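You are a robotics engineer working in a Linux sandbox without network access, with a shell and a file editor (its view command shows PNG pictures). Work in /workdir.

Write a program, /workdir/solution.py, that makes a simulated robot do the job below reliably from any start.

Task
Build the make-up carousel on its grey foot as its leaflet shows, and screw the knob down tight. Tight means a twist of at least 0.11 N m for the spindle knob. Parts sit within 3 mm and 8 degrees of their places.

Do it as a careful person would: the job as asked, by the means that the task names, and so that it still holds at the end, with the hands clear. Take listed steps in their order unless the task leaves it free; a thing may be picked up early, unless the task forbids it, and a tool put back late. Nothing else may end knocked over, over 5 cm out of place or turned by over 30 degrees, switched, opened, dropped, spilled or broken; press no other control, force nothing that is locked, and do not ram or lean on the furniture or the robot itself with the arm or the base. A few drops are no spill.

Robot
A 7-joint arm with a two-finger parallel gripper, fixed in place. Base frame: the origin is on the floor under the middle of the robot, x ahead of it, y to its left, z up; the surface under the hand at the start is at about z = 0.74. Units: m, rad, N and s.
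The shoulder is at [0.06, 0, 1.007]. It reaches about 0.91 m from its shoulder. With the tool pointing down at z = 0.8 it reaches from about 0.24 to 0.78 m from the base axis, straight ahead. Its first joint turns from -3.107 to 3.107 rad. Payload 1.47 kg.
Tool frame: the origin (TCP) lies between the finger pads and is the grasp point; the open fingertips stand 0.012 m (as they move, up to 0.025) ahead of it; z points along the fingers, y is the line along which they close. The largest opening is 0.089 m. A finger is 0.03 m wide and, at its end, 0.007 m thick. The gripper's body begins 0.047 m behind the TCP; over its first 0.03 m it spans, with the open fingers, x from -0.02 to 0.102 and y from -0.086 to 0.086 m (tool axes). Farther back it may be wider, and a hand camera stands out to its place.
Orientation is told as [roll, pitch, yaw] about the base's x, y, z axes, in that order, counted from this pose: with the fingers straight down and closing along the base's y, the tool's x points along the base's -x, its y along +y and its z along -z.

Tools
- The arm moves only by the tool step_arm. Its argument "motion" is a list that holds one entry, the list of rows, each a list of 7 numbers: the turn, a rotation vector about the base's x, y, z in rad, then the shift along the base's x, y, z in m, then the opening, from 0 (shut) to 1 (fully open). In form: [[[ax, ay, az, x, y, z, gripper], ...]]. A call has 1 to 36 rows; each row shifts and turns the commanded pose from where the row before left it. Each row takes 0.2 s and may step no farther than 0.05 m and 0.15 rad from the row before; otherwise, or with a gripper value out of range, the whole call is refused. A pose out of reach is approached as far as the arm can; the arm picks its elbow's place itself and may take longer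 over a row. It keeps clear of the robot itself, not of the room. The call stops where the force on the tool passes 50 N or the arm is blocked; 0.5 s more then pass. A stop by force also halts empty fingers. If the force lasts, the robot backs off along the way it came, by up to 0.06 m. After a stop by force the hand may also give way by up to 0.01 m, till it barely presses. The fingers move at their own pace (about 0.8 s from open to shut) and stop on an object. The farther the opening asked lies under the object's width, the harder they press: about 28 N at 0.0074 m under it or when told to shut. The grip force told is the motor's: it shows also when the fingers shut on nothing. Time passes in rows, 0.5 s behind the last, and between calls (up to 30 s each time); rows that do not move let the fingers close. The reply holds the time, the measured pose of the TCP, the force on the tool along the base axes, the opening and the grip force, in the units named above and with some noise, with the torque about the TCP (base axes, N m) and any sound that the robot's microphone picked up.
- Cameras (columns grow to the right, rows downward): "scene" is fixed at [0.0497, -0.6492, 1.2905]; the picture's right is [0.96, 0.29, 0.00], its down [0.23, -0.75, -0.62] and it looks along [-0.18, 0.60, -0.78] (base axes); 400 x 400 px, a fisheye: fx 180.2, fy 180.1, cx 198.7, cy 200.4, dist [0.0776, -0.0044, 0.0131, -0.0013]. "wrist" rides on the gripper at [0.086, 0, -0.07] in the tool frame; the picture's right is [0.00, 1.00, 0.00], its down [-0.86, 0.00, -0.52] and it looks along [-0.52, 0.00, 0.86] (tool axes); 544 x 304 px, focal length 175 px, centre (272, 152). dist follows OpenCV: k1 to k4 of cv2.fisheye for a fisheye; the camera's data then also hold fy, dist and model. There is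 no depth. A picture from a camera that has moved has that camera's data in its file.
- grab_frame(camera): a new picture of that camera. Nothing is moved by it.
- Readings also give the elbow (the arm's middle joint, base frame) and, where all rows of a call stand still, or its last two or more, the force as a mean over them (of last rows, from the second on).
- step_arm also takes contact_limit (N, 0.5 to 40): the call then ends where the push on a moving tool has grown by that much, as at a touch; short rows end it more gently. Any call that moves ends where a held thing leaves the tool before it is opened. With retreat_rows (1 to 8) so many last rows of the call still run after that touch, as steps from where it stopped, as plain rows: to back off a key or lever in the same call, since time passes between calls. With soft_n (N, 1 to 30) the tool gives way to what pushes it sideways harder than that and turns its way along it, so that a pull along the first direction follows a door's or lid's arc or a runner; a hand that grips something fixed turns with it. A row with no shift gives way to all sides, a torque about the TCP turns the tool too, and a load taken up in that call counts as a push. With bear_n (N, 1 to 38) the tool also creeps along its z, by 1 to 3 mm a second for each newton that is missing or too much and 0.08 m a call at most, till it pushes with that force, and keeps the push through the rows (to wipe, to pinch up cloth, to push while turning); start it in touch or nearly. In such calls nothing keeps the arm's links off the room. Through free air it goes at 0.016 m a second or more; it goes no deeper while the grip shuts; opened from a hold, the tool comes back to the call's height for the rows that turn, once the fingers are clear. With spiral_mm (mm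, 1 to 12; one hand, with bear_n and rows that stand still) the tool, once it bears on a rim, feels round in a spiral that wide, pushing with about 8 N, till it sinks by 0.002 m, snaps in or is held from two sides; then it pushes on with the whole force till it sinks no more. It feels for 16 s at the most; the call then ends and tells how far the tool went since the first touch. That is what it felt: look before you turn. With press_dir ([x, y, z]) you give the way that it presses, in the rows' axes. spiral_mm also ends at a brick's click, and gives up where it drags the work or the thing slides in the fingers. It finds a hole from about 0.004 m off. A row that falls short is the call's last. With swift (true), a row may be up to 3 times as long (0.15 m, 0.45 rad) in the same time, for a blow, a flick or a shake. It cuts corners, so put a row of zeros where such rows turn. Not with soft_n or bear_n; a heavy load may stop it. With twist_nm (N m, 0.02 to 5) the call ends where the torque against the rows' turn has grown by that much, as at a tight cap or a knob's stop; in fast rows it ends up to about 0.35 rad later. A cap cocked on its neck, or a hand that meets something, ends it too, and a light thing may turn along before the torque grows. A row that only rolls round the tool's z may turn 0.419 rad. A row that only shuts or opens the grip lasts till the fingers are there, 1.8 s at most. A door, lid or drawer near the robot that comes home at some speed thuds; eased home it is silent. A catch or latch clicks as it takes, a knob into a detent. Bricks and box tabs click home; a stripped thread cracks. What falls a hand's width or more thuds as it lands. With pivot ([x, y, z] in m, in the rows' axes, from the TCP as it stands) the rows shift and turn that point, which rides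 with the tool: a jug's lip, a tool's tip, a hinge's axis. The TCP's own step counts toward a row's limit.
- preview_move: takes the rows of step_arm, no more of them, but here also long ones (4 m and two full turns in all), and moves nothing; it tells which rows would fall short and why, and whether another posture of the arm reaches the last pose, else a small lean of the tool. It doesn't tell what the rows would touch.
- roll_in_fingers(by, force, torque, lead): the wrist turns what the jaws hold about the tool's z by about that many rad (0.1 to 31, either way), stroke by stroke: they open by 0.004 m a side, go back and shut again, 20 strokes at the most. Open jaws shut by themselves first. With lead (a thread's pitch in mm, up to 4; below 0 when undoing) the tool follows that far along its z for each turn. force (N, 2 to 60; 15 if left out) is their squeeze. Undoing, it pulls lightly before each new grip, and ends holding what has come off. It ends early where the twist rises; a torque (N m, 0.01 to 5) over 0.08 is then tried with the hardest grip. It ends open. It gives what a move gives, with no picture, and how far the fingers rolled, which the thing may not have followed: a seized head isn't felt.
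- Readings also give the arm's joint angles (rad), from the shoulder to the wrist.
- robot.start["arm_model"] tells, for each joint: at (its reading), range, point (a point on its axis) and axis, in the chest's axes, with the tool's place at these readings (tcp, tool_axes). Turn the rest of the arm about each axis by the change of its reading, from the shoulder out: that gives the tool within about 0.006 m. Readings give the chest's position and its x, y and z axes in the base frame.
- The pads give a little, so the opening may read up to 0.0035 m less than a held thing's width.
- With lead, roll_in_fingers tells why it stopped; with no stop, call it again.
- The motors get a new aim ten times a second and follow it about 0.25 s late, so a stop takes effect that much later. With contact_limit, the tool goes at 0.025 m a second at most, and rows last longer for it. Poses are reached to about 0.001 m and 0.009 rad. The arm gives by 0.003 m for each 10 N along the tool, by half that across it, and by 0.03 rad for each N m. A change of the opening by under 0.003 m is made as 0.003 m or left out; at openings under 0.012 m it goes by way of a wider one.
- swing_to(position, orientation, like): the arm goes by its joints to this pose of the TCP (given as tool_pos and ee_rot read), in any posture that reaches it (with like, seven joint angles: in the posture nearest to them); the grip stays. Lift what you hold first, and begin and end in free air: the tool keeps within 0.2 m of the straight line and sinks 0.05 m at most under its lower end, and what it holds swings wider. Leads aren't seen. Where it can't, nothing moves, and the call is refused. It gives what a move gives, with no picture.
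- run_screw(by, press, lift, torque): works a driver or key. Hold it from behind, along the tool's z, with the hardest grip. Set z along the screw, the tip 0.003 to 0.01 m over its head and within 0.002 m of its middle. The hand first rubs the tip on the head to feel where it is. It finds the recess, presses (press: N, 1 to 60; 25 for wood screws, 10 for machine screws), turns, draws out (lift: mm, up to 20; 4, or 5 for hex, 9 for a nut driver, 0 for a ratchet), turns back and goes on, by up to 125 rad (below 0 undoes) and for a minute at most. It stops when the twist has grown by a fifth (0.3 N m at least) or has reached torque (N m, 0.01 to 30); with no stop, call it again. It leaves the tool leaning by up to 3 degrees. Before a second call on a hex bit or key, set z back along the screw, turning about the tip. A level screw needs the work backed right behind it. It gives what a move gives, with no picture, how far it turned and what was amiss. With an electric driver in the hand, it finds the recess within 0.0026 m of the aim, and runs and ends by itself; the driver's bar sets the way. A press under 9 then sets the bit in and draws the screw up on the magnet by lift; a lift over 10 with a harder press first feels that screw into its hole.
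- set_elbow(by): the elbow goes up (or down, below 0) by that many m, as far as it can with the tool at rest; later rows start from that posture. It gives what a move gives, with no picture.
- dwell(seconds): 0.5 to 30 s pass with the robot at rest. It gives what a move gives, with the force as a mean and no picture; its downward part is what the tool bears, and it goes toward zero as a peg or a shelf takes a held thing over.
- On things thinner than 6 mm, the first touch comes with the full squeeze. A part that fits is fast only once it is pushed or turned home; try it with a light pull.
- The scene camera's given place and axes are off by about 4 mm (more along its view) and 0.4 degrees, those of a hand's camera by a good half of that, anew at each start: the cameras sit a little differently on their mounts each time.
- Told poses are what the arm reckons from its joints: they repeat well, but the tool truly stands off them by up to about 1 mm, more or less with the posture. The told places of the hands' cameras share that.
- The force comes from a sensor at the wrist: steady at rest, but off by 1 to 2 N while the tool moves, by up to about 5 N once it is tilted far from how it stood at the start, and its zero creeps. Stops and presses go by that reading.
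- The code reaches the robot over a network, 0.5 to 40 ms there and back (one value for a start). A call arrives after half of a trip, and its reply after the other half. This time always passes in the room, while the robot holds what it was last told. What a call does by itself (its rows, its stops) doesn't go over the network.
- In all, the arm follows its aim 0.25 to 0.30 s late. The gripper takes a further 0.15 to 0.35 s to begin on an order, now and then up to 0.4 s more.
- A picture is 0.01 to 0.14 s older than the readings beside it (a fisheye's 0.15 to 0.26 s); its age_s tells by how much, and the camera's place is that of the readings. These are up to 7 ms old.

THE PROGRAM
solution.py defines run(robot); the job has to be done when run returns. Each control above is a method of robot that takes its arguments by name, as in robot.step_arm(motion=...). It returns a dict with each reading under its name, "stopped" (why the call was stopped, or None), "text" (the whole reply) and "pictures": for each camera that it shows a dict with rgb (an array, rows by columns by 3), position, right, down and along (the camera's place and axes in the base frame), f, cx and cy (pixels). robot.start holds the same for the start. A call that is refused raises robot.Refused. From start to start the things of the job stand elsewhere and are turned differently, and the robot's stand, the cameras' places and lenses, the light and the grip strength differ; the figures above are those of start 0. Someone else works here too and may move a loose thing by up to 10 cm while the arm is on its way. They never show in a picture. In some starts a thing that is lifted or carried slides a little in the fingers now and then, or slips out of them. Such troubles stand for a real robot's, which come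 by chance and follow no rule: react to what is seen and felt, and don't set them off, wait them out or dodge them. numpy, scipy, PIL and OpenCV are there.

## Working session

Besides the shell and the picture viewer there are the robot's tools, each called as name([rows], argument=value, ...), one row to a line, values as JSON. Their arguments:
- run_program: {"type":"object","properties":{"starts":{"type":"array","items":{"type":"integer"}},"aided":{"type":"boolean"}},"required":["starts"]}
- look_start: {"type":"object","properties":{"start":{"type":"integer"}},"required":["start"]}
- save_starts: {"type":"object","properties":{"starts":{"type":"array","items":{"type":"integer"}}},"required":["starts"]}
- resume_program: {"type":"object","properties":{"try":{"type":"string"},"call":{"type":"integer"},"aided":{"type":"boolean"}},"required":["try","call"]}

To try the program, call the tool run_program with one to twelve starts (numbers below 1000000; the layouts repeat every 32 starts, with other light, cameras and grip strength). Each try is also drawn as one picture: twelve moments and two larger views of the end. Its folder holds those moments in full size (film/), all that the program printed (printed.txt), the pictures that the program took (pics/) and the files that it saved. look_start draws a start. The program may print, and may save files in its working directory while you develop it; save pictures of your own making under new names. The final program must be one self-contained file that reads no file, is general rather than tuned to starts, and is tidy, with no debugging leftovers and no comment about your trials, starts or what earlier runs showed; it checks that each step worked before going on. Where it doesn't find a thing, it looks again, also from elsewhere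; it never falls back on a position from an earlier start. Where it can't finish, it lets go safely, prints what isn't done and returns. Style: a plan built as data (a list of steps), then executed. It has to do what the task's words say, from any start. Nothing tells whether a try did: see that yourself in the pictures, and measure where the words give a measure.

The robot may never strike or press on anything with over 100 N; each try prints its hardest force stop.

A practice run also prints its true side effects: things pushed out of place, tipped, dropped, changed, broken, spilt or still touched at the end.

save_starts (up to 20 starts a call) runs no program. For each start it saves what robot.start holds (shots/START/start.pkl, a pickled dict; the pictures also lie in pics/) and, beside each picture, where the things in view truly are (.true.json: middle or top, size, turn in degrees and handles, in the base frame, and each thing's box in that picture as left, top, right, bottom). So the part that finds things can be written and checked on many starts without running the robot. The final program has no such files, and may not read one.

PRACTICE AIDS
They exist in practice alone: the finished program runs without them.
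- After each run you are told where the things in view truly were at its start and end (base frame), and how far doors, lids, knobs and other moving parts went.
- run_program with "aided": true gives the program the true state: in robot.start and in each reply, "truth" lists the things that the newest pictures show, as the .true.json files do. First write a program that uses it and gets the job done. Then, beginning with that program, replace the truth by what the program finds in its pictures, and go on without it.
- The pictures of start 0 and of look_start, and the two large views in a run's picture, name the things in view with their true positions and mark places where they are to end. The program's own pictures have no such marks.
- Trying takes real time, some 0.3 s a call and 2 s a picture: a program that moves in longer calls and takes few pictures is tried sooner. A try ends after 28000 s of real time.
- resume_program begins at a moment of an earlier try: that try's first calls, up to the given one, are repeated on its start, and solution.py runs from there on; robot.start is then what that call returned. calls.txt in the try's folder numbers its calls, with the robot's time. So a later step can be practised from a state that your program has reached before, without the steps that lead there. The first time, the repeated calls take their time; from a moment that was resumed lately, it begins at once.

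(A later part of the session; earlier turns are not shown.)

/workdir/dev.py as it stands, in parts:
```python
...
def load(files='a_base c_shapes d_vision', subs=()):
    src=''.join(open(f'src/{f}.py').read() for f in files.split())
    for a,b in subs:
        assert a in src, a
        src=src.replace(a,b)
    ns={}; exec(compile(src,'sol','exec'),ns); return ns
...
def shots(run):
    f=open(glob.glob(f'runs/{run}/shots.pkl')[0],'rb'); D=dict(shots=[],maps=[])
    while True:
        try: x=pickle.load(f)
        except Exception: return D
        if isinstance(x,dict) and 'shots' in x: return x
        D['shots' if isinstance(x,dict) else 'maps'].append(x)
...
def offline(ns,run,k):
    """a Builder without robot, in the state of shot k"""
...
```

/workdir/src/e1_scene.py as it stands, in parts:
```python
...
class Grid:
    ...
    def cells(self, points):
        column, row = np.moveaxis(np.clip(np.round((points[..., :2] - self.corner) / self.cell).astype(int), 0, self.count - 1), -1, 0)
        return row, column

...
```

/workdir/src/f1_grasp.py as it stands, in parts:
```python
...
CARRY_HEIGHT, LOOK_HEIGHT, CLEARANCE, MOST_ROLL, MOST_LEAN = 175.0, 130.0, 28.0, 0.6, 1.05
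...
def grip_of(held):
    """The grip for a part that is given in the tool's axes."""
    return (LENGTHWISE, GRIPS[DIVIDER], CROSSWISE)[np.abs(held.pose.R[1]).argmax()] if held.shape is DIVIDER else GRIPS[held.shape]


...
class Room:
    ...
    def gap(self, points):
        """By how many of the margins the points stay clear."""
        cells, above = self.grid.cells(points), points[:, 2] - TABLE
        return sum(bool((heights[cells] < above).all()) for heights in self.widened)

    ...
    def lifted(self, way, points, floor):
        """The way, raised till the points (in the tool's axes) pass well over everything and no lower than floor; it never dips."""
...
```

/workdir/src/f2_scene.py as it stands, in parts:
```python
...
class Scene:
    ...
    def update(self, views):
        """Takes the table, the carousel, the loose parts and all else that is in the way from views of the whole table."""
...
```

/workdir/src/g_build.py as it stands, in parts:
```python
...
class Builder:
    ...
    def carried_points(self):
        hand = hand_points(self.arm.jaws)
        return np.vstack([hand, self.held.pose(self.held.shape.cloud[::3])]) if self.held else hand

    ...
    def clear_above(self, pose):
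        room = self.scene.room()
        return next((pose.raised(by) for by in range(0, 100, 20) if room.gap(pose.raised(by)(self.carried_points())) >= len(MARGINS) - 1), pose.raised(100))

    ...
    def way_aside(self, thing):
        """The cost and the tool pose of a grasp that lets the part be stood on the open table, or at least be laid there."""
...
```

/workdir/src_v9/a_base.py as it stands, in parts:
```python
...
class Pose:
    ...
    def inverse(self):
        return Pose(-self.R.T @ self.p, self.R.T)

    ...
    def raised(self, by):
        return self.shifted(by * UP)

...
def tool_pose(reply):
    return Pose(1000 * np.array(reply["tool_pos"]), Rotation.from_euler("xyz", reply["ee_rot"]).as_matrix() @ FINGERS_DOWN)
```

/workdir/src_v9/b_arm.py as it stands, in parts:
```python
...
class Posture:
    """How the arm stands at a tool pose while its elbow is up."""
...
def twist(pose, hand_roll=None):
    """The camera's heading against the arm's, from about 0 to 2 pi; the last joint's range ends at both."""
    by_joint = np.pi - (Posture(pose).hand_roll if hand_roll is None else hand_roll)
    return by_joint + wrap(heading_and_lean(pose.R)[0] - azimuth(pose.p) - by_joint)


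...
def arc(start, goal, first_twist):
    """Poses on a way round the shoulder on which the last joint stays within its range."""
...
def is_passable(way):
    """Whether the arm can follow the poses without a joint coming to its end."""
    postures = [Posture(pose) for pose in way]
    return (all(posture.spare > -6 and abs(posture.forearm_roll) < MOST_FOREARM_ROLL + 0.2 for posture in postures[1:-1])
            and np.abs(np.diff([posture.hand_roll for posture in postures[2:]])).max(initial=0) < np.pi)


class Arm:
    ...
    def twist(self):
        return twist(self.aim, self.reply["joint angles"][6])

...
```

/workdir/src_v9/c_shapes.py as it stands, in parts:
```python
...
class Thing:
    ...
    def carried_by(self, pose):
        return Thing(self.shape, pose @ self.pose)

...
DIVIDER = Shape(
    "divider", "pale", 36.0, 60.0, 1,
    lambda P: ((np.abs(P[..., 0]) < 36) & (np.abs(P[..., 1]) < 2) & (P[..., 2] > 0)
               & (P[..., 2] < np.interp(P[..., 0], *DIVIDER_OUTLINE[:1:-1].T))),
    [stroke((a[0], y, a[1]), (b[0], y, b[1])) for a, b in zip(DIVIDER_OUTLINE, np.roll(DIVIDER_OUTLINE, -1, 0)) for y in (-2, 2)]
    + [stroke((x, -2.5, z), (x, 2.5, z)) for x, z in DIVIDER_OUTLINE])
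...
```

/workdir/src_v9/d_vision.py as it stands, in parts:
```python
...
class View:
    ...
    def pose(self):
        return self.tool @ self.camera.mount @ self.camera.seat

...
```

```bash
cd /workdir && sed -n 351,700p src/g_build.py
```

```text
        return cost, tool

    def set_aside(self, thing):
        """Takes a part, which may lie in any way, to the open table; where it is hemmed in, a neighbour goes first."""
        cost, tool = self.way_aside(thing)
        if cost > AWKWARD + 5:
            for other in sorted(self.scene.loose, key=lambda other: apart(other.middle, thing.middle)):
                if other is not thing and other.shape not in PLATES and apart(other.middle, thing.middle) < 55 + thing.shape.radius:
                    other_cost, other_tool = self.way_aside(other)
                    if other_cost < cost - 3:
                        self.take(other, other_tool)
                        self.set_down()
                        self.give_up_on(thing, "may have shifted")
            if tool is None:
                self.draw_out(thing)
        self.take(thing, tool)
        return self.set_down()

    def draw_out(self, thing):
        """Brings a part that cannot be gripped toward the open table: the shut fingertips push its propped-up end, or else drag it."""
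        arm, room, shift, points = self.arm, self.scene.room(thing), self.scene.way_out(thing), thing.points
        rear, spots, options = points[(points @ shift).argmin()], [], []
        if rear[2] > TABLE + RACK_TOP + 3:
            spots.append((0, np.r_[(rear - 0.6 * shift)[:2], max(rear[2] - 7, TABLE + RACK_TOP + 2)], 1.9 * shift, False))
        for share in (0, 0.35, 0.6, 1.0, 1.2):
            spot = thing.middle + share * min(thing.shape.radius, 36) * unit(shift)
            spot[2] = points[np.linalg.norm((points - spot)[:, :2], axis=1) < 17, 2].max(initial=TABLE)
            spots.append((12 + 5 * share, spot, shift, True))
        for extra, spot, way, drags in spots:
            for tool in fingertips_on(spot):
                cost = max(room.cost(tool.shifted(share * way), hand_points(0.0), TABLE + 200) for share in (0, 0.5, 1))
                options.append((extra + cost + 4 * (np.pi - tool.tilt), tool, way, drags))
        cost, tool, way, drags = min(options, key=lambda option: option[0])
        self.note("draw", cost, way, drags)
        if cost < np.inf:
            arm.jaws = 0.0
            self.scene.bad_poses.append(tool)
            self.travel(tool.raised(25))
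            arm.feel(tool.raised(-10 * drags), 3.0)
            if drags:
                arm.follow(line(arm.aim, arm.aim.shifted(way), 2.0), bear_n=4.0)
            else:
                arm.feel(arm.aim.shifted(way), 6.0, 4.0)
            arm.aim = arm.pose
            arm.go_straight(arm.aim.raised(30), 10.0)

    def make_room(self, step):
        """Moves the parts away that the finished carousel would hem in."""
        scene = self.scene
        finished = [Thing(later.shape, scene.carousel @ later.seat) for later in PLAN if later.shape in (DISH, DECK)]
        if self.held:
            self.set_down()
        for thing in list(scene.loose):
            if thing.shape in (COLUMN, COLLAR, KNOB, CUP) and apart(thing.pose.p, scene.carousel.p) < 190:
                if self.best_grasp([thing], more=finished)[0] > 3.4 and self.best_grasp([thing])[0] < np.inf:
                    self.set_aside(thing)

    # -------- putting a part in

    def seats(self, step):
        return [self.scene.carousel @ step.seat @ Pose(step.drop * UP, spin(yaw)) for yaw in same_shape_turns(step.shape)]

    def fetch(self, step):
        """Takes a part in a way that also suits its seat; where there is none, it is first stood elsewhere."""
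        scene = self.scene
        for thing in list(scene.loose):
            askew, raised = thing.pose.tilt > 0.02, thing.pose.p[2] > TABLE + RACK_FLOOR + 2
            if (askew or raised) and apart(thing.middle, scene.carousel.p) < 115 + thing.shape.radius:
                self.set_aside(thing)
        things = [thing for thing in scene.loose if thing.shape is step.shape]
        if not things:
            raise Trouble(f"no {step.shape.name} is to be seen")
        styles, seats = STRAIGHT[:1] if step.shape is KNOB else STYLES, self.seats(step)
        upright = [thing for thing in things if thing.pose.tilt <= 0.02]
        _, thing, tool = self.best_grasp(upright, lambda held: seats, styles)
        if tool is None:
            thing = self.set_aside(self.best_grasp(upright)[1] or self.best_grasp(things)[1] or things[0])
            tool = self.best_grasp([thing], lambda held: seats, styles)[2]
        self.take(thing, tool)

    def bring_round(self, step):
        """Gives the carousel a quarter turn, by the part that has the step's seat, where that seat is too far away."""
        arm, scene = self.arm, self.scene
        seat, axis = scene.carousel(step.seat.p), scene.carousel.p
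        if step.shape not in (DIVIDER, CUP) or apart(seat, SHOULDER) < max(UPRIGHT_REACH, apart(axis, SHOULDER) + 15):
            return
        handle = next(thing for thing in scene.placed() if thing.shape is (COLUMN if step.shape is DIVIDER else DECK))
        room, grip, angle = scene.room(handle), GRIPS[handle.shape], np.copysign(np.pi / 2, np.cross(axis - SHOULDER, seat - axis)[2])
        tools = [tool.raised(4) for tool in grasps(handle, 0.0)]
        tools = [tool for tool in tools if all(Posture(self.about_spindle(share * angle, tool).raised(30)).allowed(0) for share in np.linspace(0, 1, 7))]
        if tools:
            tool = min(tools, key=lambda tool: room.grasp_cost(tool, grip))
            arm.jaws = grip.width + grip.play
            self.travel(tool.raised(30))
            if not arm.feel(tool, 5.0, 3.0):
                raise Trouble(f"something is in the way of the fingers at the {handle.shape.name}")
            arm.set_jaws(grip.width - grip.squeeze)
            arm.go([self.about_spindle(share * angle, arm.aim) for share in np.linspace(0, 1, 25)])
            scene.carousel = self.about_spindle(angle, scene.carousel)
            self.open_and_rise(grip)
            self.note("turned round", angle)

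    def insert(self, step):
        """Carries the held part over its seat and lowers it in; gives the seat in the carousel's axes and whether it went all the way."""
        arm, scene, shape = self.arm, self.scene, step.shape
        costs = scene.room().seat_costs(self.held, self.seats(step))
        self.note("seat cost", costs.min())
        if costs.min() == np.inf:
            raise Trouble(f"the {shape.name} cannot be put in as it is held")
        seat = step.seat @ Pose(R=spin(same_shape_turns(shape)[costs.argmin()]))

        def tool(height, out=0.0, across=0.0, yaw=0.0):
            return scene.carousel @ seat @ Pose([out, across, height], spin(yaw)) @ self.held.pose.inverse()

        high, hover = CARRY_HEIGHT + 15 - seat.p[2], max(step.entry, step.drop) + (26 if shape is DIVIDER else 18)
        scene.bad_poses.append(tool(step.drop))
        self.travel(tool(high).shifted(tool(high).R[:, 1] * np.sign(self.held.pose.p[1]) * 1.3 * GRIPS[shape].rim))
        view = self.look()
        self.check_hold(view)
        self.measure_carousel(view)
        arm.go_straight(tool(high))
        for out, across, yaw in step.tries:
            def way(height):
                return tool(height, out + step.out * (height > 25), across, yaw)

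            arm.go_straight(way(hover), 30.0)
            self.check_hold(self.look())
            arm.go_straight(way(hover))
            left = self.lower(way, step)
            self.note("lowered", left)
            if left < step.drop + step.doubt:
                scene.bad_poses.pop()
                return seat, left < step.drop + 2.5
            if shape is DIVIDER and left > step.entry + 7:  # it shows only its edge, so the early touch tells that it has slid
                self.held = self.held.carried_by(arm.pose.inverse() @ arm.pose.raised(step.entry - left))
            arm.follow(line(arm.aim, way(hover), 8.0))
            self.check_opening()
            if step.meets_rim(left):  # that may have tipped it in the fingers
                self.set_down()
                break
        raise Trouble(f"the {shape.name} does not go in")

    def lower(self, way, step):
        """Lowers the part, giving way sideways where it rubs; tells how far it then is above its seat."""
        arm, rested, given = self.arm, self.arm.force, np.zeros(3)
        levels = [level for level in (step.entry - 7, step.entry - 22, 26, 24) if step.drop + 10 < level < step.entry]
        for level in sorted(levels, reverse=True) + [step.drop - 1.0 * (step.drop == 0)]:
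            for catch in range(step.shoves):
                reached = arm.feel(way(level).shifted(given), step.push * (1 + 0.35 * catch), 2.0 if level < 12 or level > step.entry - 23 else 4.0)
                arm.rest()
                left, push = arm.pose.p[2] - way(0).p[2], arm.force - rested
                self.note("  level", level, reached, left, push, arm.reply["torque"])
                self.check_opening()
                if np.hypot(*push[:2]) > 1.0:
                    given += np.clip(0.18 * push, -1, 1) * [1, 1, 0]
                if reached or left < step.drop + 0.8:
                    break
                if left > step.entry - 2.5 or step.meets_rim(left) or catch == step.shoves - 1 or (catch == 2 and left < step.drop + step.doubt):
                    return left
        return left

    def put_in(self, step):
        scene, home = self.scene, False
        if step.shape is COLUMN and not scene.has(COLUMN):  # grooves that point askew to the arm can all be reached
            scene.turn_carousel_to(azimuth(scene.carousel.p) + np.pi / 4)
        if not scene.in_seat(step):
            if self.held and (self.held.shape is not step.shape or scene.room().seat_costs(self.held, self.seats(step)).min() == np.inf):
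                self.set_down()
            if not self.held:
                self.bring_round(step)
                self.fetch(step)
            seat, home = self.insert(step)
            if step.shape is KNOB:
                self.start_thread()
            self.let_go()
            scene.built.append(Thing(step.shape, seat))
        self.inspect(step, home)

    def inspect(self, step, home):
        """Checks that the part sits in its seat, from all sides where there is doubt; if not, it counts as lost."""
        scene, part = self.scene, self.scene.in_seat(step)
        placed = part.carried_by(scene.carousel)
        above = placed.pose.at_height(TABLE + 180).p if step.shape is BALL and apart(placed.middle, SHOULDER) < UPRIGHT_REACH else scene.carousel(200 * UP)
        self.arm.jaws = 70.0
        self.travel(Pose(above, hand_axes(heading_and_lean(self.arm.aim.R)[0])))
        view = self.look()
        self.measure_carousel(view)
        if home and scene.seated(part, [view]):
            return
        if not scene.seated(part, self.look_round(placed.middle, 130, 0.7)):
            scene.built.remove(part)
            scene.lost = placed
            raise Trouble(f"the {step.shape.name} is not in its seat")

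    # -------- the knob

    def about_spindle(self, angle, pose):
        axis = Pose(self.scene.carousel.p)
        return axis @ Pose(R=spin(angle)) @ axis.inverse() @ pose

    def down_the_thread(self, angle):
        return self.about_spindle(-angle, self.arm.aim).raised(-angle * THREAD_PITCH / (2 * np.pi))

    def start_thread(self):
        self.arm.follow([self.down_the_thread(0.1 * k) for k in range(1, 9)], twist_nm=0.08)

    def screw_down(self, step):
        """Runs the knob down its thread, then tightens it while bearing on it, so that the foot does not turn along."""
        arm, knob, grip = self.arm, self.scene.in_seat(step), GRIPS[KNOB]
        arm.jaws = grip.width + 12
        hold = next(grasps(knob.carried_by(self.scene.carousel), 0.0)).p
        tool = Pose(hold, hand_axes(azimuth(hold) + np.pi))
        self.travel(tool.raised(25))
        arm.go_straight(tool.raised(25))
        if not arm.feel(tool, 5.0):
            raise Trouble("something is in the way of the fingers at the knob")
        for _ in range(6):
            arm.read(self.robot.roll_in_fingers(by=12.0, force=15.0, torque=0.06, lead=THREAD_PITCH))
            arm.aim, arm.jaws = arm.pose, arm.opening
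            self.note("rolled", arm.reply["stopped"], arm.reply["fingers rolled"], arm.pose.p, arm.twist)
            knob.pose = knob.pose.at_height(max(step.seat.p[2], knob.pose.p[2] - arm.reply["fingers rolled"] * THREAD_PITCH / (2 * np.pi)))
            if arm.reply["stopped"]:
                break
        arm.go_straight(Pose(arm.aim.p, tool.R))
        slack = arm.reply["torque"][2]
        arm.set_jaws(grip.width - grip.squeeze)
        self.note("gripped knob", arm.opening, arm.force, arm.reply["torque"])
        twists = [0.0]
        for _ in range(16):
            arm.follow([self.down_the_thread(0.01 * min(k, 5)) for k in range(1, 9)], bear_n=14.0)
            arm.aim = arm.pose
            twists.append(arm.reply["torque"][2] - slack)
            self.note("turned", arm.reply["stopped"], arm.twist, arm.force, arm.reply["torque"], arm.pose.p)
            if twists[-1] > 0.24 or min(twists[-2:]) > 0.155:
                break
        else:
            raise Trouble("the knob does not get tight")
        print(f"the knob is tight at {twists[-1]:.2f} N m")
        self.open_and_rise(grip)
        knob.pose = step.seat
        self.inspect(step, True)

    # -------- when a step fails

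    def recover(self, failures):
        """Gets clear of the work and looks at everything anew."""
        arm, scene = self.arm, self.scene
        arm.aim = arm.pose
        if self.held and not self.holds():
            self.note("LOST", self.held, arm.pose, self.look())
            scene.lost, self.held = self.held.carried_by(arm.pose), None
        if not self.held:
            arm.set_jaws(min(FULL_OPENING, max(arm.jaws, arm.opening + 10)))
        arm.follow(line(arm.aim, arm.aim.raised(40), 8.0))
        if self.held and failures % 2 == 0:
            self.set_down()
        if self.held:
            views = []
            for angle in (np.pi, 1.4 * np.pi):
                self.travel(Pose(scene.carousel.p + 290 * UP, hand_axes(azimuth(scene.carousel.p) + angle)))
                views.append(self.look())
            scene.find_carousel(views)
        elif scene.ground is not None:
            self.seek_lost()
            views = self.survey()
            self.seek_lost()
            for shape in filter(scene.missing, KIT):
                self.seek(shape, views, scene.carousel.p, 700)

    def carry_out(self, step):
        self.note("STEP", step.title)
        for failures in range(ATTEMPTS):
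            try:
                if failures:
                    self.recover(failures)
                step.action(self, step)
                return True
            except (Trouble, self.robot.Refused) as trouble:
                self.note("TROUBLE", trouble)
                reason = trouble
        print(f"gave up, as {reason}")
        return False

    def retire(self):
        """Puts down what the hand still holds and takes the hand well away from the work."""
        arm = self.arm
        arm.aim = arm.pose
        with suppress(Trouble, self.robot.Refused):
            if self.held and self.holds():
                self.set_down()
        with suppress(Trouble, self.robot.Refused):
            if self.held and self.holds():
                arm.feel(arm.aim.at_height(TABLE), 3.0, 4.0)
                self.let_go()
        with suppress(self.robot.Refused):
            arm.follow(line(arm.aim, arm.aim.at_height(max(arm.aim.p[2], SURVEY_HEIGHT))))


class Step(NamedTuple):
    title: str
    action: Callable
    shape: Shape = None
    seat: Pose = None  # the part's place in the carousel's axes
    entry: float = 0.0  # how far above its seat the part first meets something
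    push: float = 6.0  # the force at which lowering stops, N
    shoves: int = 6  # how often it is pushed on, a little harder each time
    doubt: float = 2.5  # a part that stands firm no higher than this above its seat is let go and looked at
    drop: float = 0.0  # how far above its seat it is let go
    out: float = 0.0  # how far outward it is held while it enters
    tries: tuple = ((0, 0, 0), (0, 0, 0), (1.6, 0, 0), (-1.6, 0, 0), (0, 1.6, 0), (0, -1.6, 0))  # shifts and turns to try, in this order

    def meets_rim(self, level):
        """Whether the part is a divider that may stand on the dish's rim at this height above its seat."""
        return self.shape is DIVIDER and self.doubt <= level < 23


SIDEWAYS = tuple((0, across, 0) for across in (0, 0.8, -0.8, 0, 1.6, -1.6, 2.4, -2.4))
ROUND_ABOUT = tuple((*(min(k, 1 + k / 6) * 0.6 * toward(2.4 * k)[:2]), 0.08 * (k % 3 - 1) * (k > 0)) for k in range(12))
PLAN = [
    Step("find the foot", Builder.find_foot),
    Step("find the parts", Builder.take_stock),
    Step("make room round the foot", Builder.make_room),
    *[Step(f"ball {k + 1} into its seat", Builder.put_in, BALL, seat, push=4, doubt=6, drop=11.5) for k, seat in enumerate(round_the_axis(SEAT_CIRCLE, 12, range(0, 360, 60)))],
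    Step("dish over the spindle", Builder.put_in, DISH, Pose(28 * UP), entry=116, push=8, doubt=12),
    Step("column over the spindle", Builder.put_in, COLUMN, Pose(32 * UP), entry=112, push=7, doubt=16),
    *[Step(f"divider {k + 1} into its groove", Builder.put_in, DIVIDER, seat, entry=85.4, push=5, doubt=16, out=1.3, tries=SIDEWAYS)
      for k, seat in enumerate(round_the_axis(45.7, 32, (0, 270, 90, 180)))],
    Step("deck onto the column", Builder.put_in, DECK, Pose(117 * UP), entry=27, push=5),
    Step("collar over the spindle", Builder.put_in, COLLAR, Pose(123 * UP), entry=21, push=4, shoves=2, doubt=5, tries=ROUND_ABOUT),
    Step("knob onto the spindle", Builder.put_in, KNOB, Pose(141.3 * UP), entry=3, push=5, doubt=2),
    Step("screw the knob down tight", Builder.screw_down, KNOB, Pose(134 * UP)),
    *[Step(f"cup {k + 1} into its hole", Builder.put_in, CUP, seat, entry=20, push=2.5, shoves=2, doubt=2, drop=7, tries=ROUND_ABOUT)
      for k, seat in enumerate(round_the_axis(HOLE_CIRCLE, 101.5, range(45, 360, 90)))],
]


def run(robot):
    builder, steps = Builder(robot), list(PLAN)
    while steps and builder.carry_out(steps[0]):
        steps.pop(0)
    builder.retire()
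    for step in steps:
        print("not done:", step.title)
```

```bash
cd /workdir && cat dev.py src/z_debug.py; ls runs | tail -20; ls runs/057_start363 | head; grep -n "TROUBLE\|stray\|draw\|STEP" runs/057_start363/printed.txt | tail -40 | cut -c1-200
```

```text
import pickle, glob, json, numpy as np, cv2
def surveys():
    out={}
    for f in sorted(glob.glob('runs/007_start[237]/survey.pkl')+glob.glob('runs/008_*/survey.pkl')):
        out[int(f.split('start')[1].split('/')[0])]=pickle.load(open(f,'rb'))
    return out
def truth(s,S):
    T={}
    L=[t for x in S for t in x['truth']]
    for c in ['wrist','scene']: L+=json.load(open(f'shots/{s}/pics/000_{c}.true.json'))['things']
    for t in L: T[(t['name'].split()[-1],tuple(t['centre']))]=t
    by={}
    for (n,c),t in T.items(): by.setdefault(n,[]).append(np.r_[np.array(c)*1000,np.radians(t['yaw'])])
    return by
def sheet(ims,cols,name,scale=1):
    ims=list(ims)
    while len(ims)%cols: ims.append(ims[0]*0)
    im=np.vstack([np.hstack(ims[i:i+cols]) for i in range(0,len(ims),cols)])
    if scale!=1: im=cv2.resize(im,None,fx=scale,fy=scale,interpolation=cv2.INTER_AREA if scale<1 else cv2.INTER_CUBIC)
    cv2.imwrite(name,im)
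def load(files='a_base c_shapes d_vision', subs=()):
    src=''.join(open(f'src/{f}.py').read() for f in files.split())
    for a,b in subs:
        assert a in src, a
        src=src.replace(a,b)
    ns={}; exec(compile(src,'sol','exec'),ns); return ns
def as_reply(x): return dict(x['reply'],pictures=dict(wrist=x['pic']))
def views_of(ns,S):
    cam=ns['Camera'](as_reply(S[0]))
    for x in S[:8]: cam.learn_wood(x['pic']['rgb'])
    return cam,[ns['View'](as_reply(x),cam) for x in S]
def overlay(ns,view,bodies,size=440,label='',others=(),pad=14):
    T=ns['traces']([view],[ns['Thing'](s,p) for s,p in bodies],others); U=[view.project(t.points)[0] for t in T]
    col=np.concatenate([t.sides.sum(0) for t in T]) if T else [0,0]
    u=np.vstack(U) if U else np.array([[200,100.],[340,240]])
    lo=u.min(0);hi=u.max(0);c=(lo+hi)/2;k=(size-20)/((hi-lo).max()+pad)
    M=np.array([[k,0,size/2-k*c[0]],[0,k,size/2-k*c[1]]]); im=cv2.warpAffine(view.rgb[...,::-1],M,(size,size),flags=cv2.INTER_CUBIC)
    for x,q in zip((u-c)*k+size/2,col): cv2.circle(im,tuple(np.round(x*8).astype(int)),9,[(0,0,0),(0,0,255),(255,0,0)][q],-1,cv2.LINE_AA,3)
    cv2.putText(im,label,(5,15),0,.5,(0,0,255)); return im

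def shots(run):
    f=open(glob.glob(f'runs/{run}/shots.pkl')[0],'rb'); D=dict(shots=[],maps=[])
    while True:
        try: x=pickle.load(f)
        except Exception: return D
        if isinstance(x,dict) and 'shots' in x: return x
        D['shots' if isinstance(x,dict) else 'maps'].append(x)
def restore(ns,shot,first):
    """camera and view for a saved shot"""
    cam=ns['Camera'](as_reply(first))
    st=shot['state']
    if st: cam.seat=ns['Pose'](*st['seat']); cam.wood=st['wood']
    return cam
def view_at(ns,S,k,cam=None):
    return ns['View'](as_reply(S[k]),cam or restore(ns,S[k],S[0]))
def true_things(shot,name=None):
    return [(t['name'].split()[-1],1000*np.array(t['centre']),t) for t in shot['truth'] or [] if name is None or t['name'].split()[-1]==name]
def true_bodies(ns,shot):
    """upright true things as (shape,pose)"""
    out=[]; SH={ns[n].name:ns[n] for n in 'FOOT BALL DISH COLUMN DIVIDER DECK COLLAR KNOB CUP'.split()}
    for n,c,t in true_things(shot):
        if n in SH and (t['tilt']<3 or n=='ball'):
            s=SH[n]; z=c[2]-s.height/2
            if abs(z-740)<1.2: z=740
            out.append((s,ns['standing'](c,np.radians(t['yaw'])*(s.order>0),z)))
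    return out
def splat(ns,v,bodies):
    depth=np.full(v.rgb.shape[:2],1e4,np.float32); lab=np.full(depth.shape,-1)
    for i,(s,p) in enumerate(bodies):
        u,d=v.project(p(s.cloud)); u=np.round(u).astype(int); ok=(u[:,0]>=0)&(u[:,0]<544)&(u[:,1]>=0)&(u[:,1]<304)&(d>20)
        if not ok.any(): continue
        D=np.full(depth.shape,1e4,np.float32); np.minimum.at(D,(u[ok,1],u[ok,0]),d[ok])
        k=int(2*175/np.median(d[ok])*1.3)+2; D=cv2.morphologyEx(D,cv2.MORPH_OPEN,np.ones((k|1,k|1),np.uint8))
        lab[D<depth]=i; depth=np.minimum(depth,D)
    return lab

def survey_sets(ns):
    """yields (name, views, truth dict name->list of xyz yaw)"""
    for s,S in surveys().items():
        cam,V=views_of(ns,S[:8]); ns['fit'](V,[],reaches=(7,6,5,4,3,2,1.5),camera_slack=(3,3,3,1e-6,1e-6,1e-6)) if V[0].opening>85 else None
        yield f'old{s}',V,truth(s,S)
    for f in sorted(glob.glob('runs/02[148]*/shots.pkl')+glob.glob('runs/0[3-9]*/shots.pkl')):
        S=pickle.load(open(f,'rb'))['shots']; ks=[k for k,x in enumerate(S) if 'survey' in x['tag']][:11]
        if len(ks)<11 or not S[ks[0]]['truth'] or f[5:8] in ('020',): continue
        cam=restore(ns,S[-1],S[0]); cam.seat=ns['Pose'](); V=[ns['View'](as_reply(S[k]),cam) for k in ks]
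        ns['fit'](V,[],reaches=(7,6,5,4,3,2,1.5),camera_slack=(3,3,3,1e-6,1e-6,1e-6))
        T={}
        for k in ks:
            for n,c,t in true_things(S[k]): T[(n,tuple(np.round(c/4)))]=np.r_[c,np.radians(t['yaw'])]
        by={}
        for (n,_),x in T.items(): by.setdefault(n,[]).append(x)
        del S
        yield f[5:-10],V,by

def saved_surveys(ns,only=None):
    for name,V,C,T in pickle.load(open('data/surveys.pkl','rb')):
        if only and name not in only: continue
        cam=object.__new__(ns['Camera']); cam.mount,cam.seat,cam.wood=ns['Pose'](*C['mount']),ns['Pose'](*C['seat']),C['wood']; out=[]
        for x in V:
            tool=ns['Pose'](*x['tool']); c=tool@cam.mount
            pic=dict(rgb=x['rgb'],f=x['focal'],cx=x['centre'][0]+.5,cy=x['centre'][1]+.5,position=c.p/1000,right=c.R[:,0],down=c.R[:,1],along=c.R[:,2])
            out.append(ns['View'](dict(pictures=dict(wrist=pic),opening=x['opening']/1000,tool_pos=tool.p/1000,ee_rot=[0,0,0]),cam))
        yield name,out,T

class Fake:
    class Refused(Exception): pass
def offline(ns,run,k):
    """a Builder without robot, in the state of shot k"""
    D=shots(run); S=D['shots']; st=S[k]['state']; g=ns
    b=object.__new__(g['Builder']); b.scene=s=g['Scene'](); b.camera=restore(ns,S[k],S[0])
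    names={x.name:x for x in [*g['KIT'],g['FOOT']]}; T=lambda x:g['Thing'](names[x[0]],g['Pose'](*x[1]))
    s.carousel,s.built,s.loose,b.held=g['Pose'](*st['carousel']),[T(x) for x in st['built']],[T(x) for x in st['loose']],st['held'] and T(st['held'])
    _,ground,table,corner=[m for m in D['maps'] if m[0]<=k+1][-1]
    s.grid=g['Grid'](corner+720,720,2.0); s.ground,s.table=ground.astype(np.float32),table.astype(np.float32); s.fixtures=np.min([m[1] for m in D["maps"] if m[0]<=k+1],0).astype(np.float32)
    return b,S
ALL='a_base b_arm c_shapes d_vision e1_scene e2_locate f1_grasp f2_scene g_build'


# ---- development only
import pickle, time, traceback, sys
np.set_printoptions(suppress=True, precision=2, linewidth=200)
import resource
class _Stream(list):
    file = None
    def append(self, shot):
        self.file = self.file or open("shots.pkl", "wb"); pickle.dump(shot, self.file); self.file.flush(); list.append(self, None)
SHOTS = _Stream()
STOP_ON_LOSS = True
NAMES = {shape.name: shape for shape in KIT}
def _fmt(x):
    if isinstance(x, Thing): return f"{x.shape.name} {_fmt(x.pose)}"
    if isinstance(x, Pose): return f"{x.p.round(2)} r{turn_vector(x.R).round(3).tolist()}"
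    if isinstance(x, View) or (isinstance(x, list) and x and isinstance(x[0], View)): return ""
    if isinstance(x, (float, np.floating)): return f"{x:.2f}"
    return str(x)
def _truth(b, shape, near):
    T = [t for t in (getattr(b, 'truth', None) or []) if t['name'].split()[-1] == shape.name]
    if not T: return ""
    c = near(shape.height / 2 * UP)
    t = min(T, key=lambda t: np.linalg.norm(1000 * np.array(t['centre']) - c))
    return f" | err {(c - 1000 * np.array(t['centre'])).round(1)} mytilt {np.degrees(near.tilt):.0f} yaw {np.degrees(wrap(near.yaw - np.radians(t['yaw']), 2 * np.pi / shape.order)) if shape.order else 0:.0f} tilt {t['tilt']}"
def _note(b, *what):
    extra, s = "", b.scene
    if what[0] in ("sight", "stray", "set down"): extra = _truth(b, what[1].shape, what[1].pose)
    if what[0] in ("gripped", "hold"): extra = _truth(b, what[1].shape, b.arm.pose @ what[1].pose)
    if what[0] == "carousel": extra = _truth(b, COLUMN if s.has(COLUMN) else FOOT, what[1] @ Pose(32 * UP * s.has(COLUMN)))
    if what[0] == "seated": extra = _truth(b, s.built[-1].shape, s.carousel @ s.built[-1].pose)
    if what[0] == "surveyed":
        extra = f"missing { {k.name: s.missing(k) for k in KIT if s.missing(k)} } moved {[t.shape.name for t in s.moved(what[1])]} carousel {_fmt(s.carousel)}"
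        pickle.dump((len(SHOTS), s.ground.astype(np.uint16), s.table.astype(bool), s.grid.corner), SHOTS.file)
    if what[0] == "LOST": b.lost = what[1].shape.name
    if what[0] == "TROUBLE": extra = " || " + str([l for l in b.arm.reply["text"].splitlines() if "reach" in l or "stop" in l])[:200]
    LOG.write(f"[{b.arm.reply['clock']:.0f} #{len(SHOTS) - 1} c{CALLS[0]}] " + " ".join(map(_fmt, what)) + extra + "\n"); LOG.flush()
Builder.note = _note
_seated = Scene.seated
def _s(s, part, views):
    r = _seated(s, part, views)
    if not r or len(views) > 1: B.note("UNSEATED" if not r else "SEATED", part.shape.name, len(views), _truth(B, part.shape, s.carousel @ part.pose))
    return r
Scene.seated = _s
def _picture(b):
    r = b.robot.grab_frame(camera="wrist"); b.truth = r.get("truth")
    f = sys._getframe(1); tag = []
    while f and f.f_code.co_name != "carry_out": tag.append(f.f_code.co_name); f = f.f_back
    SHOTS.append(dict(pic=r["pictures"]["wrist"], truth=b.truth, tag=tag[:4], call=CALLS[0], reply={k: v for k, v in {**r, **b.arm.reply}.items() if k not in ("truth", "pictures", "text")}, state=_state(b)))
    return {**b.arm.reply, "pictures": r["pictures"]}
def _state(b):
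    P = lambda p: (p.p.copy(), p.R.copy()); s = b.scene
    if not hasattr(b, "camera"): return None
    return dict(carousel=s.carousel and P(s.carousel), built=[(t.shape.name, P(t.pose)) for t in s.built], loose=[(t.shape.name, P(t.pose)) for t in s.loose],
                held=b.held and (b.held.shape.name, P(b.held.pose)), seat=P(b.camera.seat), wood=b.camera.wood, jaws=b.arm.jaws)
Builder.picture = _picture
_init = Builder.__init__
def _new(b, robot):
    global B
    B = b; _init(b, robot)
Builder.__init__ = _new
CALLS = [0]
class _Counting:
    def __init__(self, robot): self.robot = robot
    def __getattr__(self, name):
        value = getattr(self.robot, name)
        if name in ("start", "Refused"): return value
        def call(**kw):
            try: r = value(**kw)
            except self.robot.Refused as e: LOG.write(f"   refused {name} {np.round(kw['position'], 2) if name == 'swing_to' else ''} {str(e)[-60:]}\n"); raise
            CALLS[0] += 1
            if r.get("sound") or "sound" in r.get("text", ""): LOG.write(f"   SOUND c{CALLS[0]} {[l for l in r['text'].splitlines() if 'sound' in l]}\n")
            return r
        return call
_run = run
def run(robot):
    global LOG
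    LOG = open("log.txt", "w"); t0 = time.process_time()
    try: _run(_Counting(robot))
    except BaseException: print(traceback.format_exc()[-40:]); LOG.write(traceback.format_exc())
    LOG.write(f"cpu {time.process_time() - t0:.0f} rss {resource.getrusage(resource.RUSAGE_SELF).ru_maxrss // 1024}\n"); LOG.flush()
050_start357
050_start358
050_start359
050_start360
050_start361
051_start400
051_start401
051_start402
051_start403
052_start355
053_start354
054_start354
055_start354
056_start354
057_start362
057_start363
057_start364
057_start365
057_start366
057_start367
calls.txt
film
film.png
log.txt
pics
printed.txt
shots.pkl
solution.py
```

```bash
cd /workdir && cat t39.py; cat exp/drop6.py; cat exp/resume.py; tail -30 runs/057_start363/calls.txt | cut -c1-220
```

```text
import dev,numpy as np,cv2,sys,time
ns=dev.load(dev.ALL); globals().update({k:v for k,v in ns.items() if not k.startswith('__')})
np.set_printoptions(suppress=True,precision=0,linewidth=200)
for a in sys.argv[1:]:
    run,k=a.split(':'); b,S=dev.offline(ns,run,int(k)); s=b.scene; t=([x for x in s.loose if x.pose.tilt>0.02] or s.loose)[-1]
    t0=time.time(); cost,tool=b.way_aside(t)
    print(a,t.shape.name,t.middle,'tilt %.0f'%np.degrees(t.pose.tilt),'way %.1f'%cost,'%.0fs'%(time.time()-t0),end=' ')
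    if tool is not None:
        held=t.carried_by(tool.inverse()); s.loose.remove(t); room=s.room(); places=list(s.free_places(t.shape,tool.p))
        for up in (1,0):
            seats=resting_poses(places,up,held); c=room.seat_costs(held,seats)
            if c.min()<np.inf: break
        if not up: c+=[room.righting_cost(Thing(held.shape,x)) if q<np.inf else 0 for x,q in zip(seats,c)]
        t=Thing(t.shape,seats[c.argmin()]); print('up',up,'%.1f'%c.min(),t.middle,'top %.0f'%np.degrees(wrap(bearing(t.pose.R[:,2])-azimuth(t.middle))),end=' ')
        if not up:
            s.loose.append(t); cost,tool=b.way_aside(t); print('next %.1f'%cost,'lean %.0f'%(180-np.degrees(t.carried_by(tool.inverse()).pose.tilt)),end='')
    else:
        room,shift=s.room(t),s.way_out(t); top=np.r_[t.middle[:2],t.heights[1]]
        o=[(sum(room.cost(p,hand_points(0.0),TABLE+200) for p in (tool,tool.shifted(shift)))+5*share+4*(np.pi-tool.tilt),share,tool.R[2]*100) for share in (0,0.6) for tool in fingertips_on(top+share*min(t.shape.radius,15)*unit(shift))]
        print('drag',shift,min(o,key=lambda x:x[0]),end='')
    print()
def _run(robot):
    b = Builder(robot); s, arm = b.scene, b.arm
    rng = np.random.default_rng(int(1e4 * abs(robot.start["tool_pos"][1] + robot.start["tool_pos"][0])) + SEED)
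    follow, left = arm.follow, [None]
    def dropping(poses, **options):
        if left[0] is None or not b.held or options or np.linalg.norm(poses[-1].p - arm.aim.p) < 1: return follow(poses, **options)
        n, left[0] = left[0], left[0] - len(poses)
        if left[0] > 0: return follow(poses)
        left[0] = None; poses = (poses + poses[-1:] * 3)[:n + 3]; rows = arm.rows(poses)
        for row in rows[0][n:]: row[-1] = min(1, (grip_of(b.held).width + 12) / FULL_OPENING)
        robot.step_arm(motion=rows); arm.aim = poses[-1]; arm.rest(); arm.aim = arm.pose
        b.note("STEP", "  dropped at", arm.pose.p.round(), "from axis", round(apart(arm.pose.p, s.carousel.p)))
        arm.reply["stopped"] = "forced drop"
        return False
    arm.follow = dropping
    for step in PLAN[:15]:
        b.note("STEP", step.title)
        left[0] = int(rng.uniform(2, 24)) if step.action is Builder.put_in and rng.random() < CHANCE[step.shape] else None
        if not b.carry_out(step):
            b.note("STEP", "  FAILED"); print("not done:", step.title)
            if step.shape not in (BALL, DIVIDER, CUP, COLLAR): break
            KIT[step.shape] -= s.missing(step.shape); s.lost = None
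    b.overview(380, azimuth(s.carousel.p))
SEED = 11
ATTEMPTS = 6
CHANCE = {BALL: 0, DISH: 0, COLUMN: 0, DIVIDER: 0.8, DECK: 0, COLLAR: 0, KNOB: 0, CUP: 0}

def revive(robot, run, shot):
    sys.path.insert(0, "/workdir"); import dev, os; here = os.getcwd(); os.chdir("/workdir"); D = dev.shots(run); os.chdir(here); st = D["shots"][shot]["state"]
    b = Builder(robot); names = {**NAMES, "foot": FOOT}; s = b.scene
    T = lambda x: Thing(names[x[0]], Pose(*x[1]))
    s.carousel, s.built, s.loose, b.held = Pose(*st["carousel"]), [T(x) for x in st["built"]], [T(x) for x in st["loose"]], st["held"] and T(st["held"])
    b.camera.seat, b.camera.wood = Pose(*st["seat"]), st["wood"]
    _, ground, table, corner = [m for m in D["maps"] if m[0] <= shot + 1][-1]
    s.grid = Grid(corner + 720, 720, 2.0); s.ground, s.table, b.surveys = ground.astype(np.float32), table.astype(np.float32), 1
    b.arm.jaws = st["jaws"]; s.fixtures = np.min([m[1] for m in D["maps"] if m[0] <= shot + 1], 0).astype(np.float32)
    return b
def tr(b, name, near):
    T = [t for t in b.arm.reply.get("truth") or b.truth or [] if t['name'].split()[-1] == name]
    return min(T, key=lambda t: np.linalg.norm(1000 * np.array(t['centre']) - near), default=None)
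836 1356.3 s swing_to
837 1358.2 s step_arm
838 1358.2 s grab_frame
839 1360.5 s swing_to
840 1362.4 s step_arm
841 1362.4 s grab_frame
842 1364.6 s swing_to
843 1366.5 s step_arm
844 1366.5 s grab_frame
845 1368.5 s swing_to
846 1370.4 s step_arm
847 1370.4 s grab_frame
848 1371.9 s swing_to
849 1373.0 s step_arm
850 1373.0 s grab_frame
851 1375.0 s swing_to
852 1377.0 s step_arm
853 1377.0 s grab_frame
854 1378.6 s swing_to
855 1379.7 s step_arm
856 1379.7 s grab_frame
857 1381.7 s swing_to
858 1383.6 s step_arm
859 1383.7 s grab_frame
860 1400.0 s step_arm
861 1404.8 s step_arm
862 1405.8 s step_arm
863 1408.6 s swing_to
864 1409.7 s step_arm
865 1409.7 s grab_frame
```

```bash
cd /workdir && grep -n "TROUBLE\|stray\|draw\|STEP\|surveyed" runs/057_start363/log.txt | tail -32 | cut -c1-330
cat > t72.py <<'E'
import dev,numpy as np,sys
ns=dev.load(dev.ALL); globals().update({k:v for k,v in ns.items() if not k.startswith('__')})
np.set_printoptions(suppress=True,precision=1,linewidth=200)
D=dev.shots('057_start363'); print(len(D['shots']))
for k in (150,160,170):
    b,S=dev.offline(ns,'057_start363',k); s=b.scene
    for t in s.loose:
        if t.shape is DIVIDER: print(k,t.middle,np.degrees(t.pose.tilt))
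    t=[x for x in s.loose if x.pose.tilt>0.02]
    if t:
        cost,tool=b.way_aside(t[-1]); print(cost)
        if tool is not None:
            print(tool.p,tool.R[:,2],tool.R[:,1])
            for h in (0,50,130,170,230):
                p=Posture(tool.raised(h)); print(h,p.spare,p.forearm_roll,p.hand_roll)
E
python t72.py
```

```text
110:[492 #64 c321] STEP divider 2 into its groove
111:[492 #64 c321] STEP divider 2 into its groove
124:[561 #70 c359] STEP divider 3 into its groove
125:[561 #70 c359] STEP divider 3 into its groove
130:[582 #73 c372] STEP   dropped at [527. 474. 849.] from axis 208
131:[582 #73 c372] TROUBLE forced drop || []
133:[625 #80 c399] stray divider [531.69 484.32 745.  ] r[-0.0, -0.0, -2.346] 0.32 [540.2  491.87 770.  ] | err [-0.3  3.3 -0. ] mytilt 0 yaw 1 tilt 4
134:[648 #83 c411] stray divider [529.58 481.59 745.  ] r[-0.0, -0.0, -2.337] 0.31 [536.7  475.37 753.  ] | err [-2.4  0.6  0. ] mytilt 0 yaw 1 tilt 4
135:[673 #86 c424] stray divider [669.74 456.1  742.52] r[0.281, 0.686, 2.139] 0.22 [692.7  455.37 768.  ] | err [121.5  16.3  -7.8] mytilt 35 yaw -97 tilt 0
137:[719 #97 c458] surveyed missing {} moved [] carousel [328.01 532.07 740.  ] r[-0.0, 0.0, 1.888]
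140:[752 #99 c467] TROUBLE the divider is not in the fingers || []
142:[798 #106 c496] stray divider [529.18 481.48 745.  ] r[-0.0, -0.0, -2.339] 0.31 [528.7  482.85 770.  ] | err [-2.8  0.5  0. ] mytilt 0 yaw 1 tilt 4
143:[821 #109 c509] stray divider [531.48 483.99 745.  ] r[-0.0, -0.0, -2.349] 0.33 [534.7  477.35 758.  ] | err [-0.5  3.   0. ] mytilt 0 yaw 0 tilt 4
144:[846 #112 c522] stray divider [564.02 455.74 745.  ] r[-0.0, -0.0, -2.491] 0.00 [590.7  465.35 743.  ] | err [ 3.   4.7 -0. ] mytilt 0 yaw -8 tilt 0
145:[886 #123 c556] surveyed missing {} moved [] carousel [327.87 531.94 740.  ] r[-0.0, 0.0, 1.893]
158:[951 #129 c591] STEP divider 4 into its groove
159:[951 #129 c591] STEP divider 4 into its groove
164:[974 #132 c605] STEP   dropped at [447. 485. 860.] from axis 128
165:[974 #132 c605] TROUBLE forced drop || []
167:[1017 #139 c632] stray divider [491.11 480.13 754.54] r[-1.66, 0.17, -0.518] 0.43 [509.22 498.37 763.  ] | err [-0.1 -0.8 -0.6] mytilt 94 yaw -0 tilt 95
169:[1057 #150 c666] surveyed missing {} moved [] carousel [327.96 531.77 740.  ] r[-0.0, -0.0, 1.879]
174:[1102 #153 c683] TROUBLE the divider may have shifted || []
175:[1151 #159 c711] stray divider [490.83 480.26 754.93] r[-1.664, 0.161, -0.518] 0.42 [507.92 499.17 758.  ] | err [-0.5 -0.6 -0.3] mytilt 94 yaw 0 tilt 95
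177:[1194 #170 c745] surveyed missing {} moved [] carousel [327.6  531.67 740.  ] r[-0.0, -0.0, 1.872]
178:[1218 #170 c747] TROUBLE a pose was out of reach || ['out of reach, approached as far as the arm can: row 32 (row 32: the arm is stretched; short by 0.021 m and 0.0 rad)']
179:[1258 #181 c783] surveyed missing {} moved [] carousel [327.57 531.9  740.  ] r[-0.0, -0.0, 1.877]
180:[1278 #181 c785] TROUBLE a pose was out of reach || ['out of reach, approached as far as the arm can: row 20 (row 20: the arm is stretched; short by 0.021 m and 0.0 rad)']
182:[1320 #192 c821] surveyed missing {} moved [] carousel [327.82 531.91 740.  ] r[-0.0, -0.0, 1.878]
183:[1341 #192 c823] TROUBLE a pose was out of reach || ['out of reach, approached as far as the arm can: row 30 (row 30: the arm is stretched; short by 0.022 m and 0.0 rad)']
185:[1384 #203 c859] surveyed missing {} moved [] carousel [327.78 532.   740.  ] r[-0.0, -0.0, 1.879]
186:[1405 #203 c861] TROUBLE a pose was out of reach || ['out of reach, approached as far as the arm can: row 20 (row 20: the arm is stretched; short by 0.021 m and 0.0 rad)']
187:[1405 #203 c861] STEP   FAILED
205
150 [503.9 507.2 752.4] 94.125305212713
inf
160 [503.5 507.4 752.7] 94.30654916986933
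11.109603793677323
[488.7 515.2 763.6] [-0.  -0.1 -1. ] [-0.4 -0.9  0.1]
0 27.559475382459595 -0.020625944074901127 1.3297415206060528
50 24.835622447914716 -0.019816354993962514 1.327915078876655
130 12.165130651912023 -0.018821875429071388 1.3245370389372972
170 2.1513419310535937 -0.018569731213067178 1.322426745005985
230 -17.161892091935442 -0.0189861290090403 1.318107915436636
170 [503.5 507.4 752.7] 94.30654916986933
11.109603793677323
[488.7 515.2 763.6] [-0.  -0.1 -1. ] [-0.4 -0.9  0.1]
0 27.559475382459595 -0.020625944074901127 1.3297415206060528
50 24.835622447914716 -0.019816354993962514 1.327915078876655
130 12.165130651912023 -0.018821875429071388 1.3245370389372972
170 2.1513419310535937 -0.018569731213067178 1.322426745005985
230 -17.161892091935442 -0.0189861290090403 1.318107915436636
```

```bash
cd /workdir && cat > t72.py <<'E'
import dev,numpy as np,sys,cv2
ns=dev.load(dev.ALL); globals().update({k:v for k,v in ns.items() if not k.startswith('__')})
np.set_printoptions(suppress=True,precision=1,linewidth=200)
b,S=dev.offline(ns,'057_start363',170); s=b.scene
class A: pass
b.arm=a=A(); a.aim=tool_pose(S[170]['reply']); a.twist=twist(a.aim,S[170]['reply']['joint angles'][6])
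t=[x for x in s.loose if x.pose.tilt>0.02][-1]
cost,tool=b.way_aside(t); grip=grip_of(t.carried_by(tool.inverse())); a.jaws=grip.width+grip.play; print(grip)
room=s.room()
for by in range(0,120,20): print(by,room.gap(tool.raised(130+by)(b.carried_points())),Posture(tool.raised(130+by)).spare)
goal=b.clear_above(tool.raised(130)); print(goal.p)
way=[a.aim]+arc(a.aim,goal,a.twist); way=room.lifted(way,b.carried_points(),CARRY_HEIGHT)
print([(int(p.p[2]),int(Posture(p).spare)) for p in way], is_passable(way))
im=cv2.applyColorMap(np.uint8(np.clip(room.widened[2],0,255)),cv2.COLORMAP_JET)
for q in goal(b.carried_points())[::9]:
    r,c=s.grid.cells(q); im[r,c]=255
cv2.imwrite('v/a.png',im[::-1])
E
python t72.py
```

```text
Grip(width=59.7, play=14, squeeze=9, level=30, depth=8, rim=0.0)
0 5 12.165130651912023
20 5 7.454495340322296
40 5 2.1513419310535937
60 5 -3.7296376866669334
80 5 -10.17254058614219
100 6 -17.161892091935442
[488.7 515.2 993.6]
[(1069, 150), (1026, 165), (1026, 159), (1026, 153), (1026, 146), (1026, 141), (1026, 134), (1026, 128), (1026, 121), (1026, 115), (1026, 109), (1026, 103), (1026, 96), (1026, 90), (1026, 84), (1026, 78), (1026, 71), (1026, 65), (1026, 58), (1026, 52), (1026, 46), (1026, 39), (1026, 33), (1026, 27), (1026, 20), (1026, 14), (1026, 8), (1026, 1), (1026, -4), (1026, -10), (1026, -17), (1026, -23), (1026, -29)] False
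```

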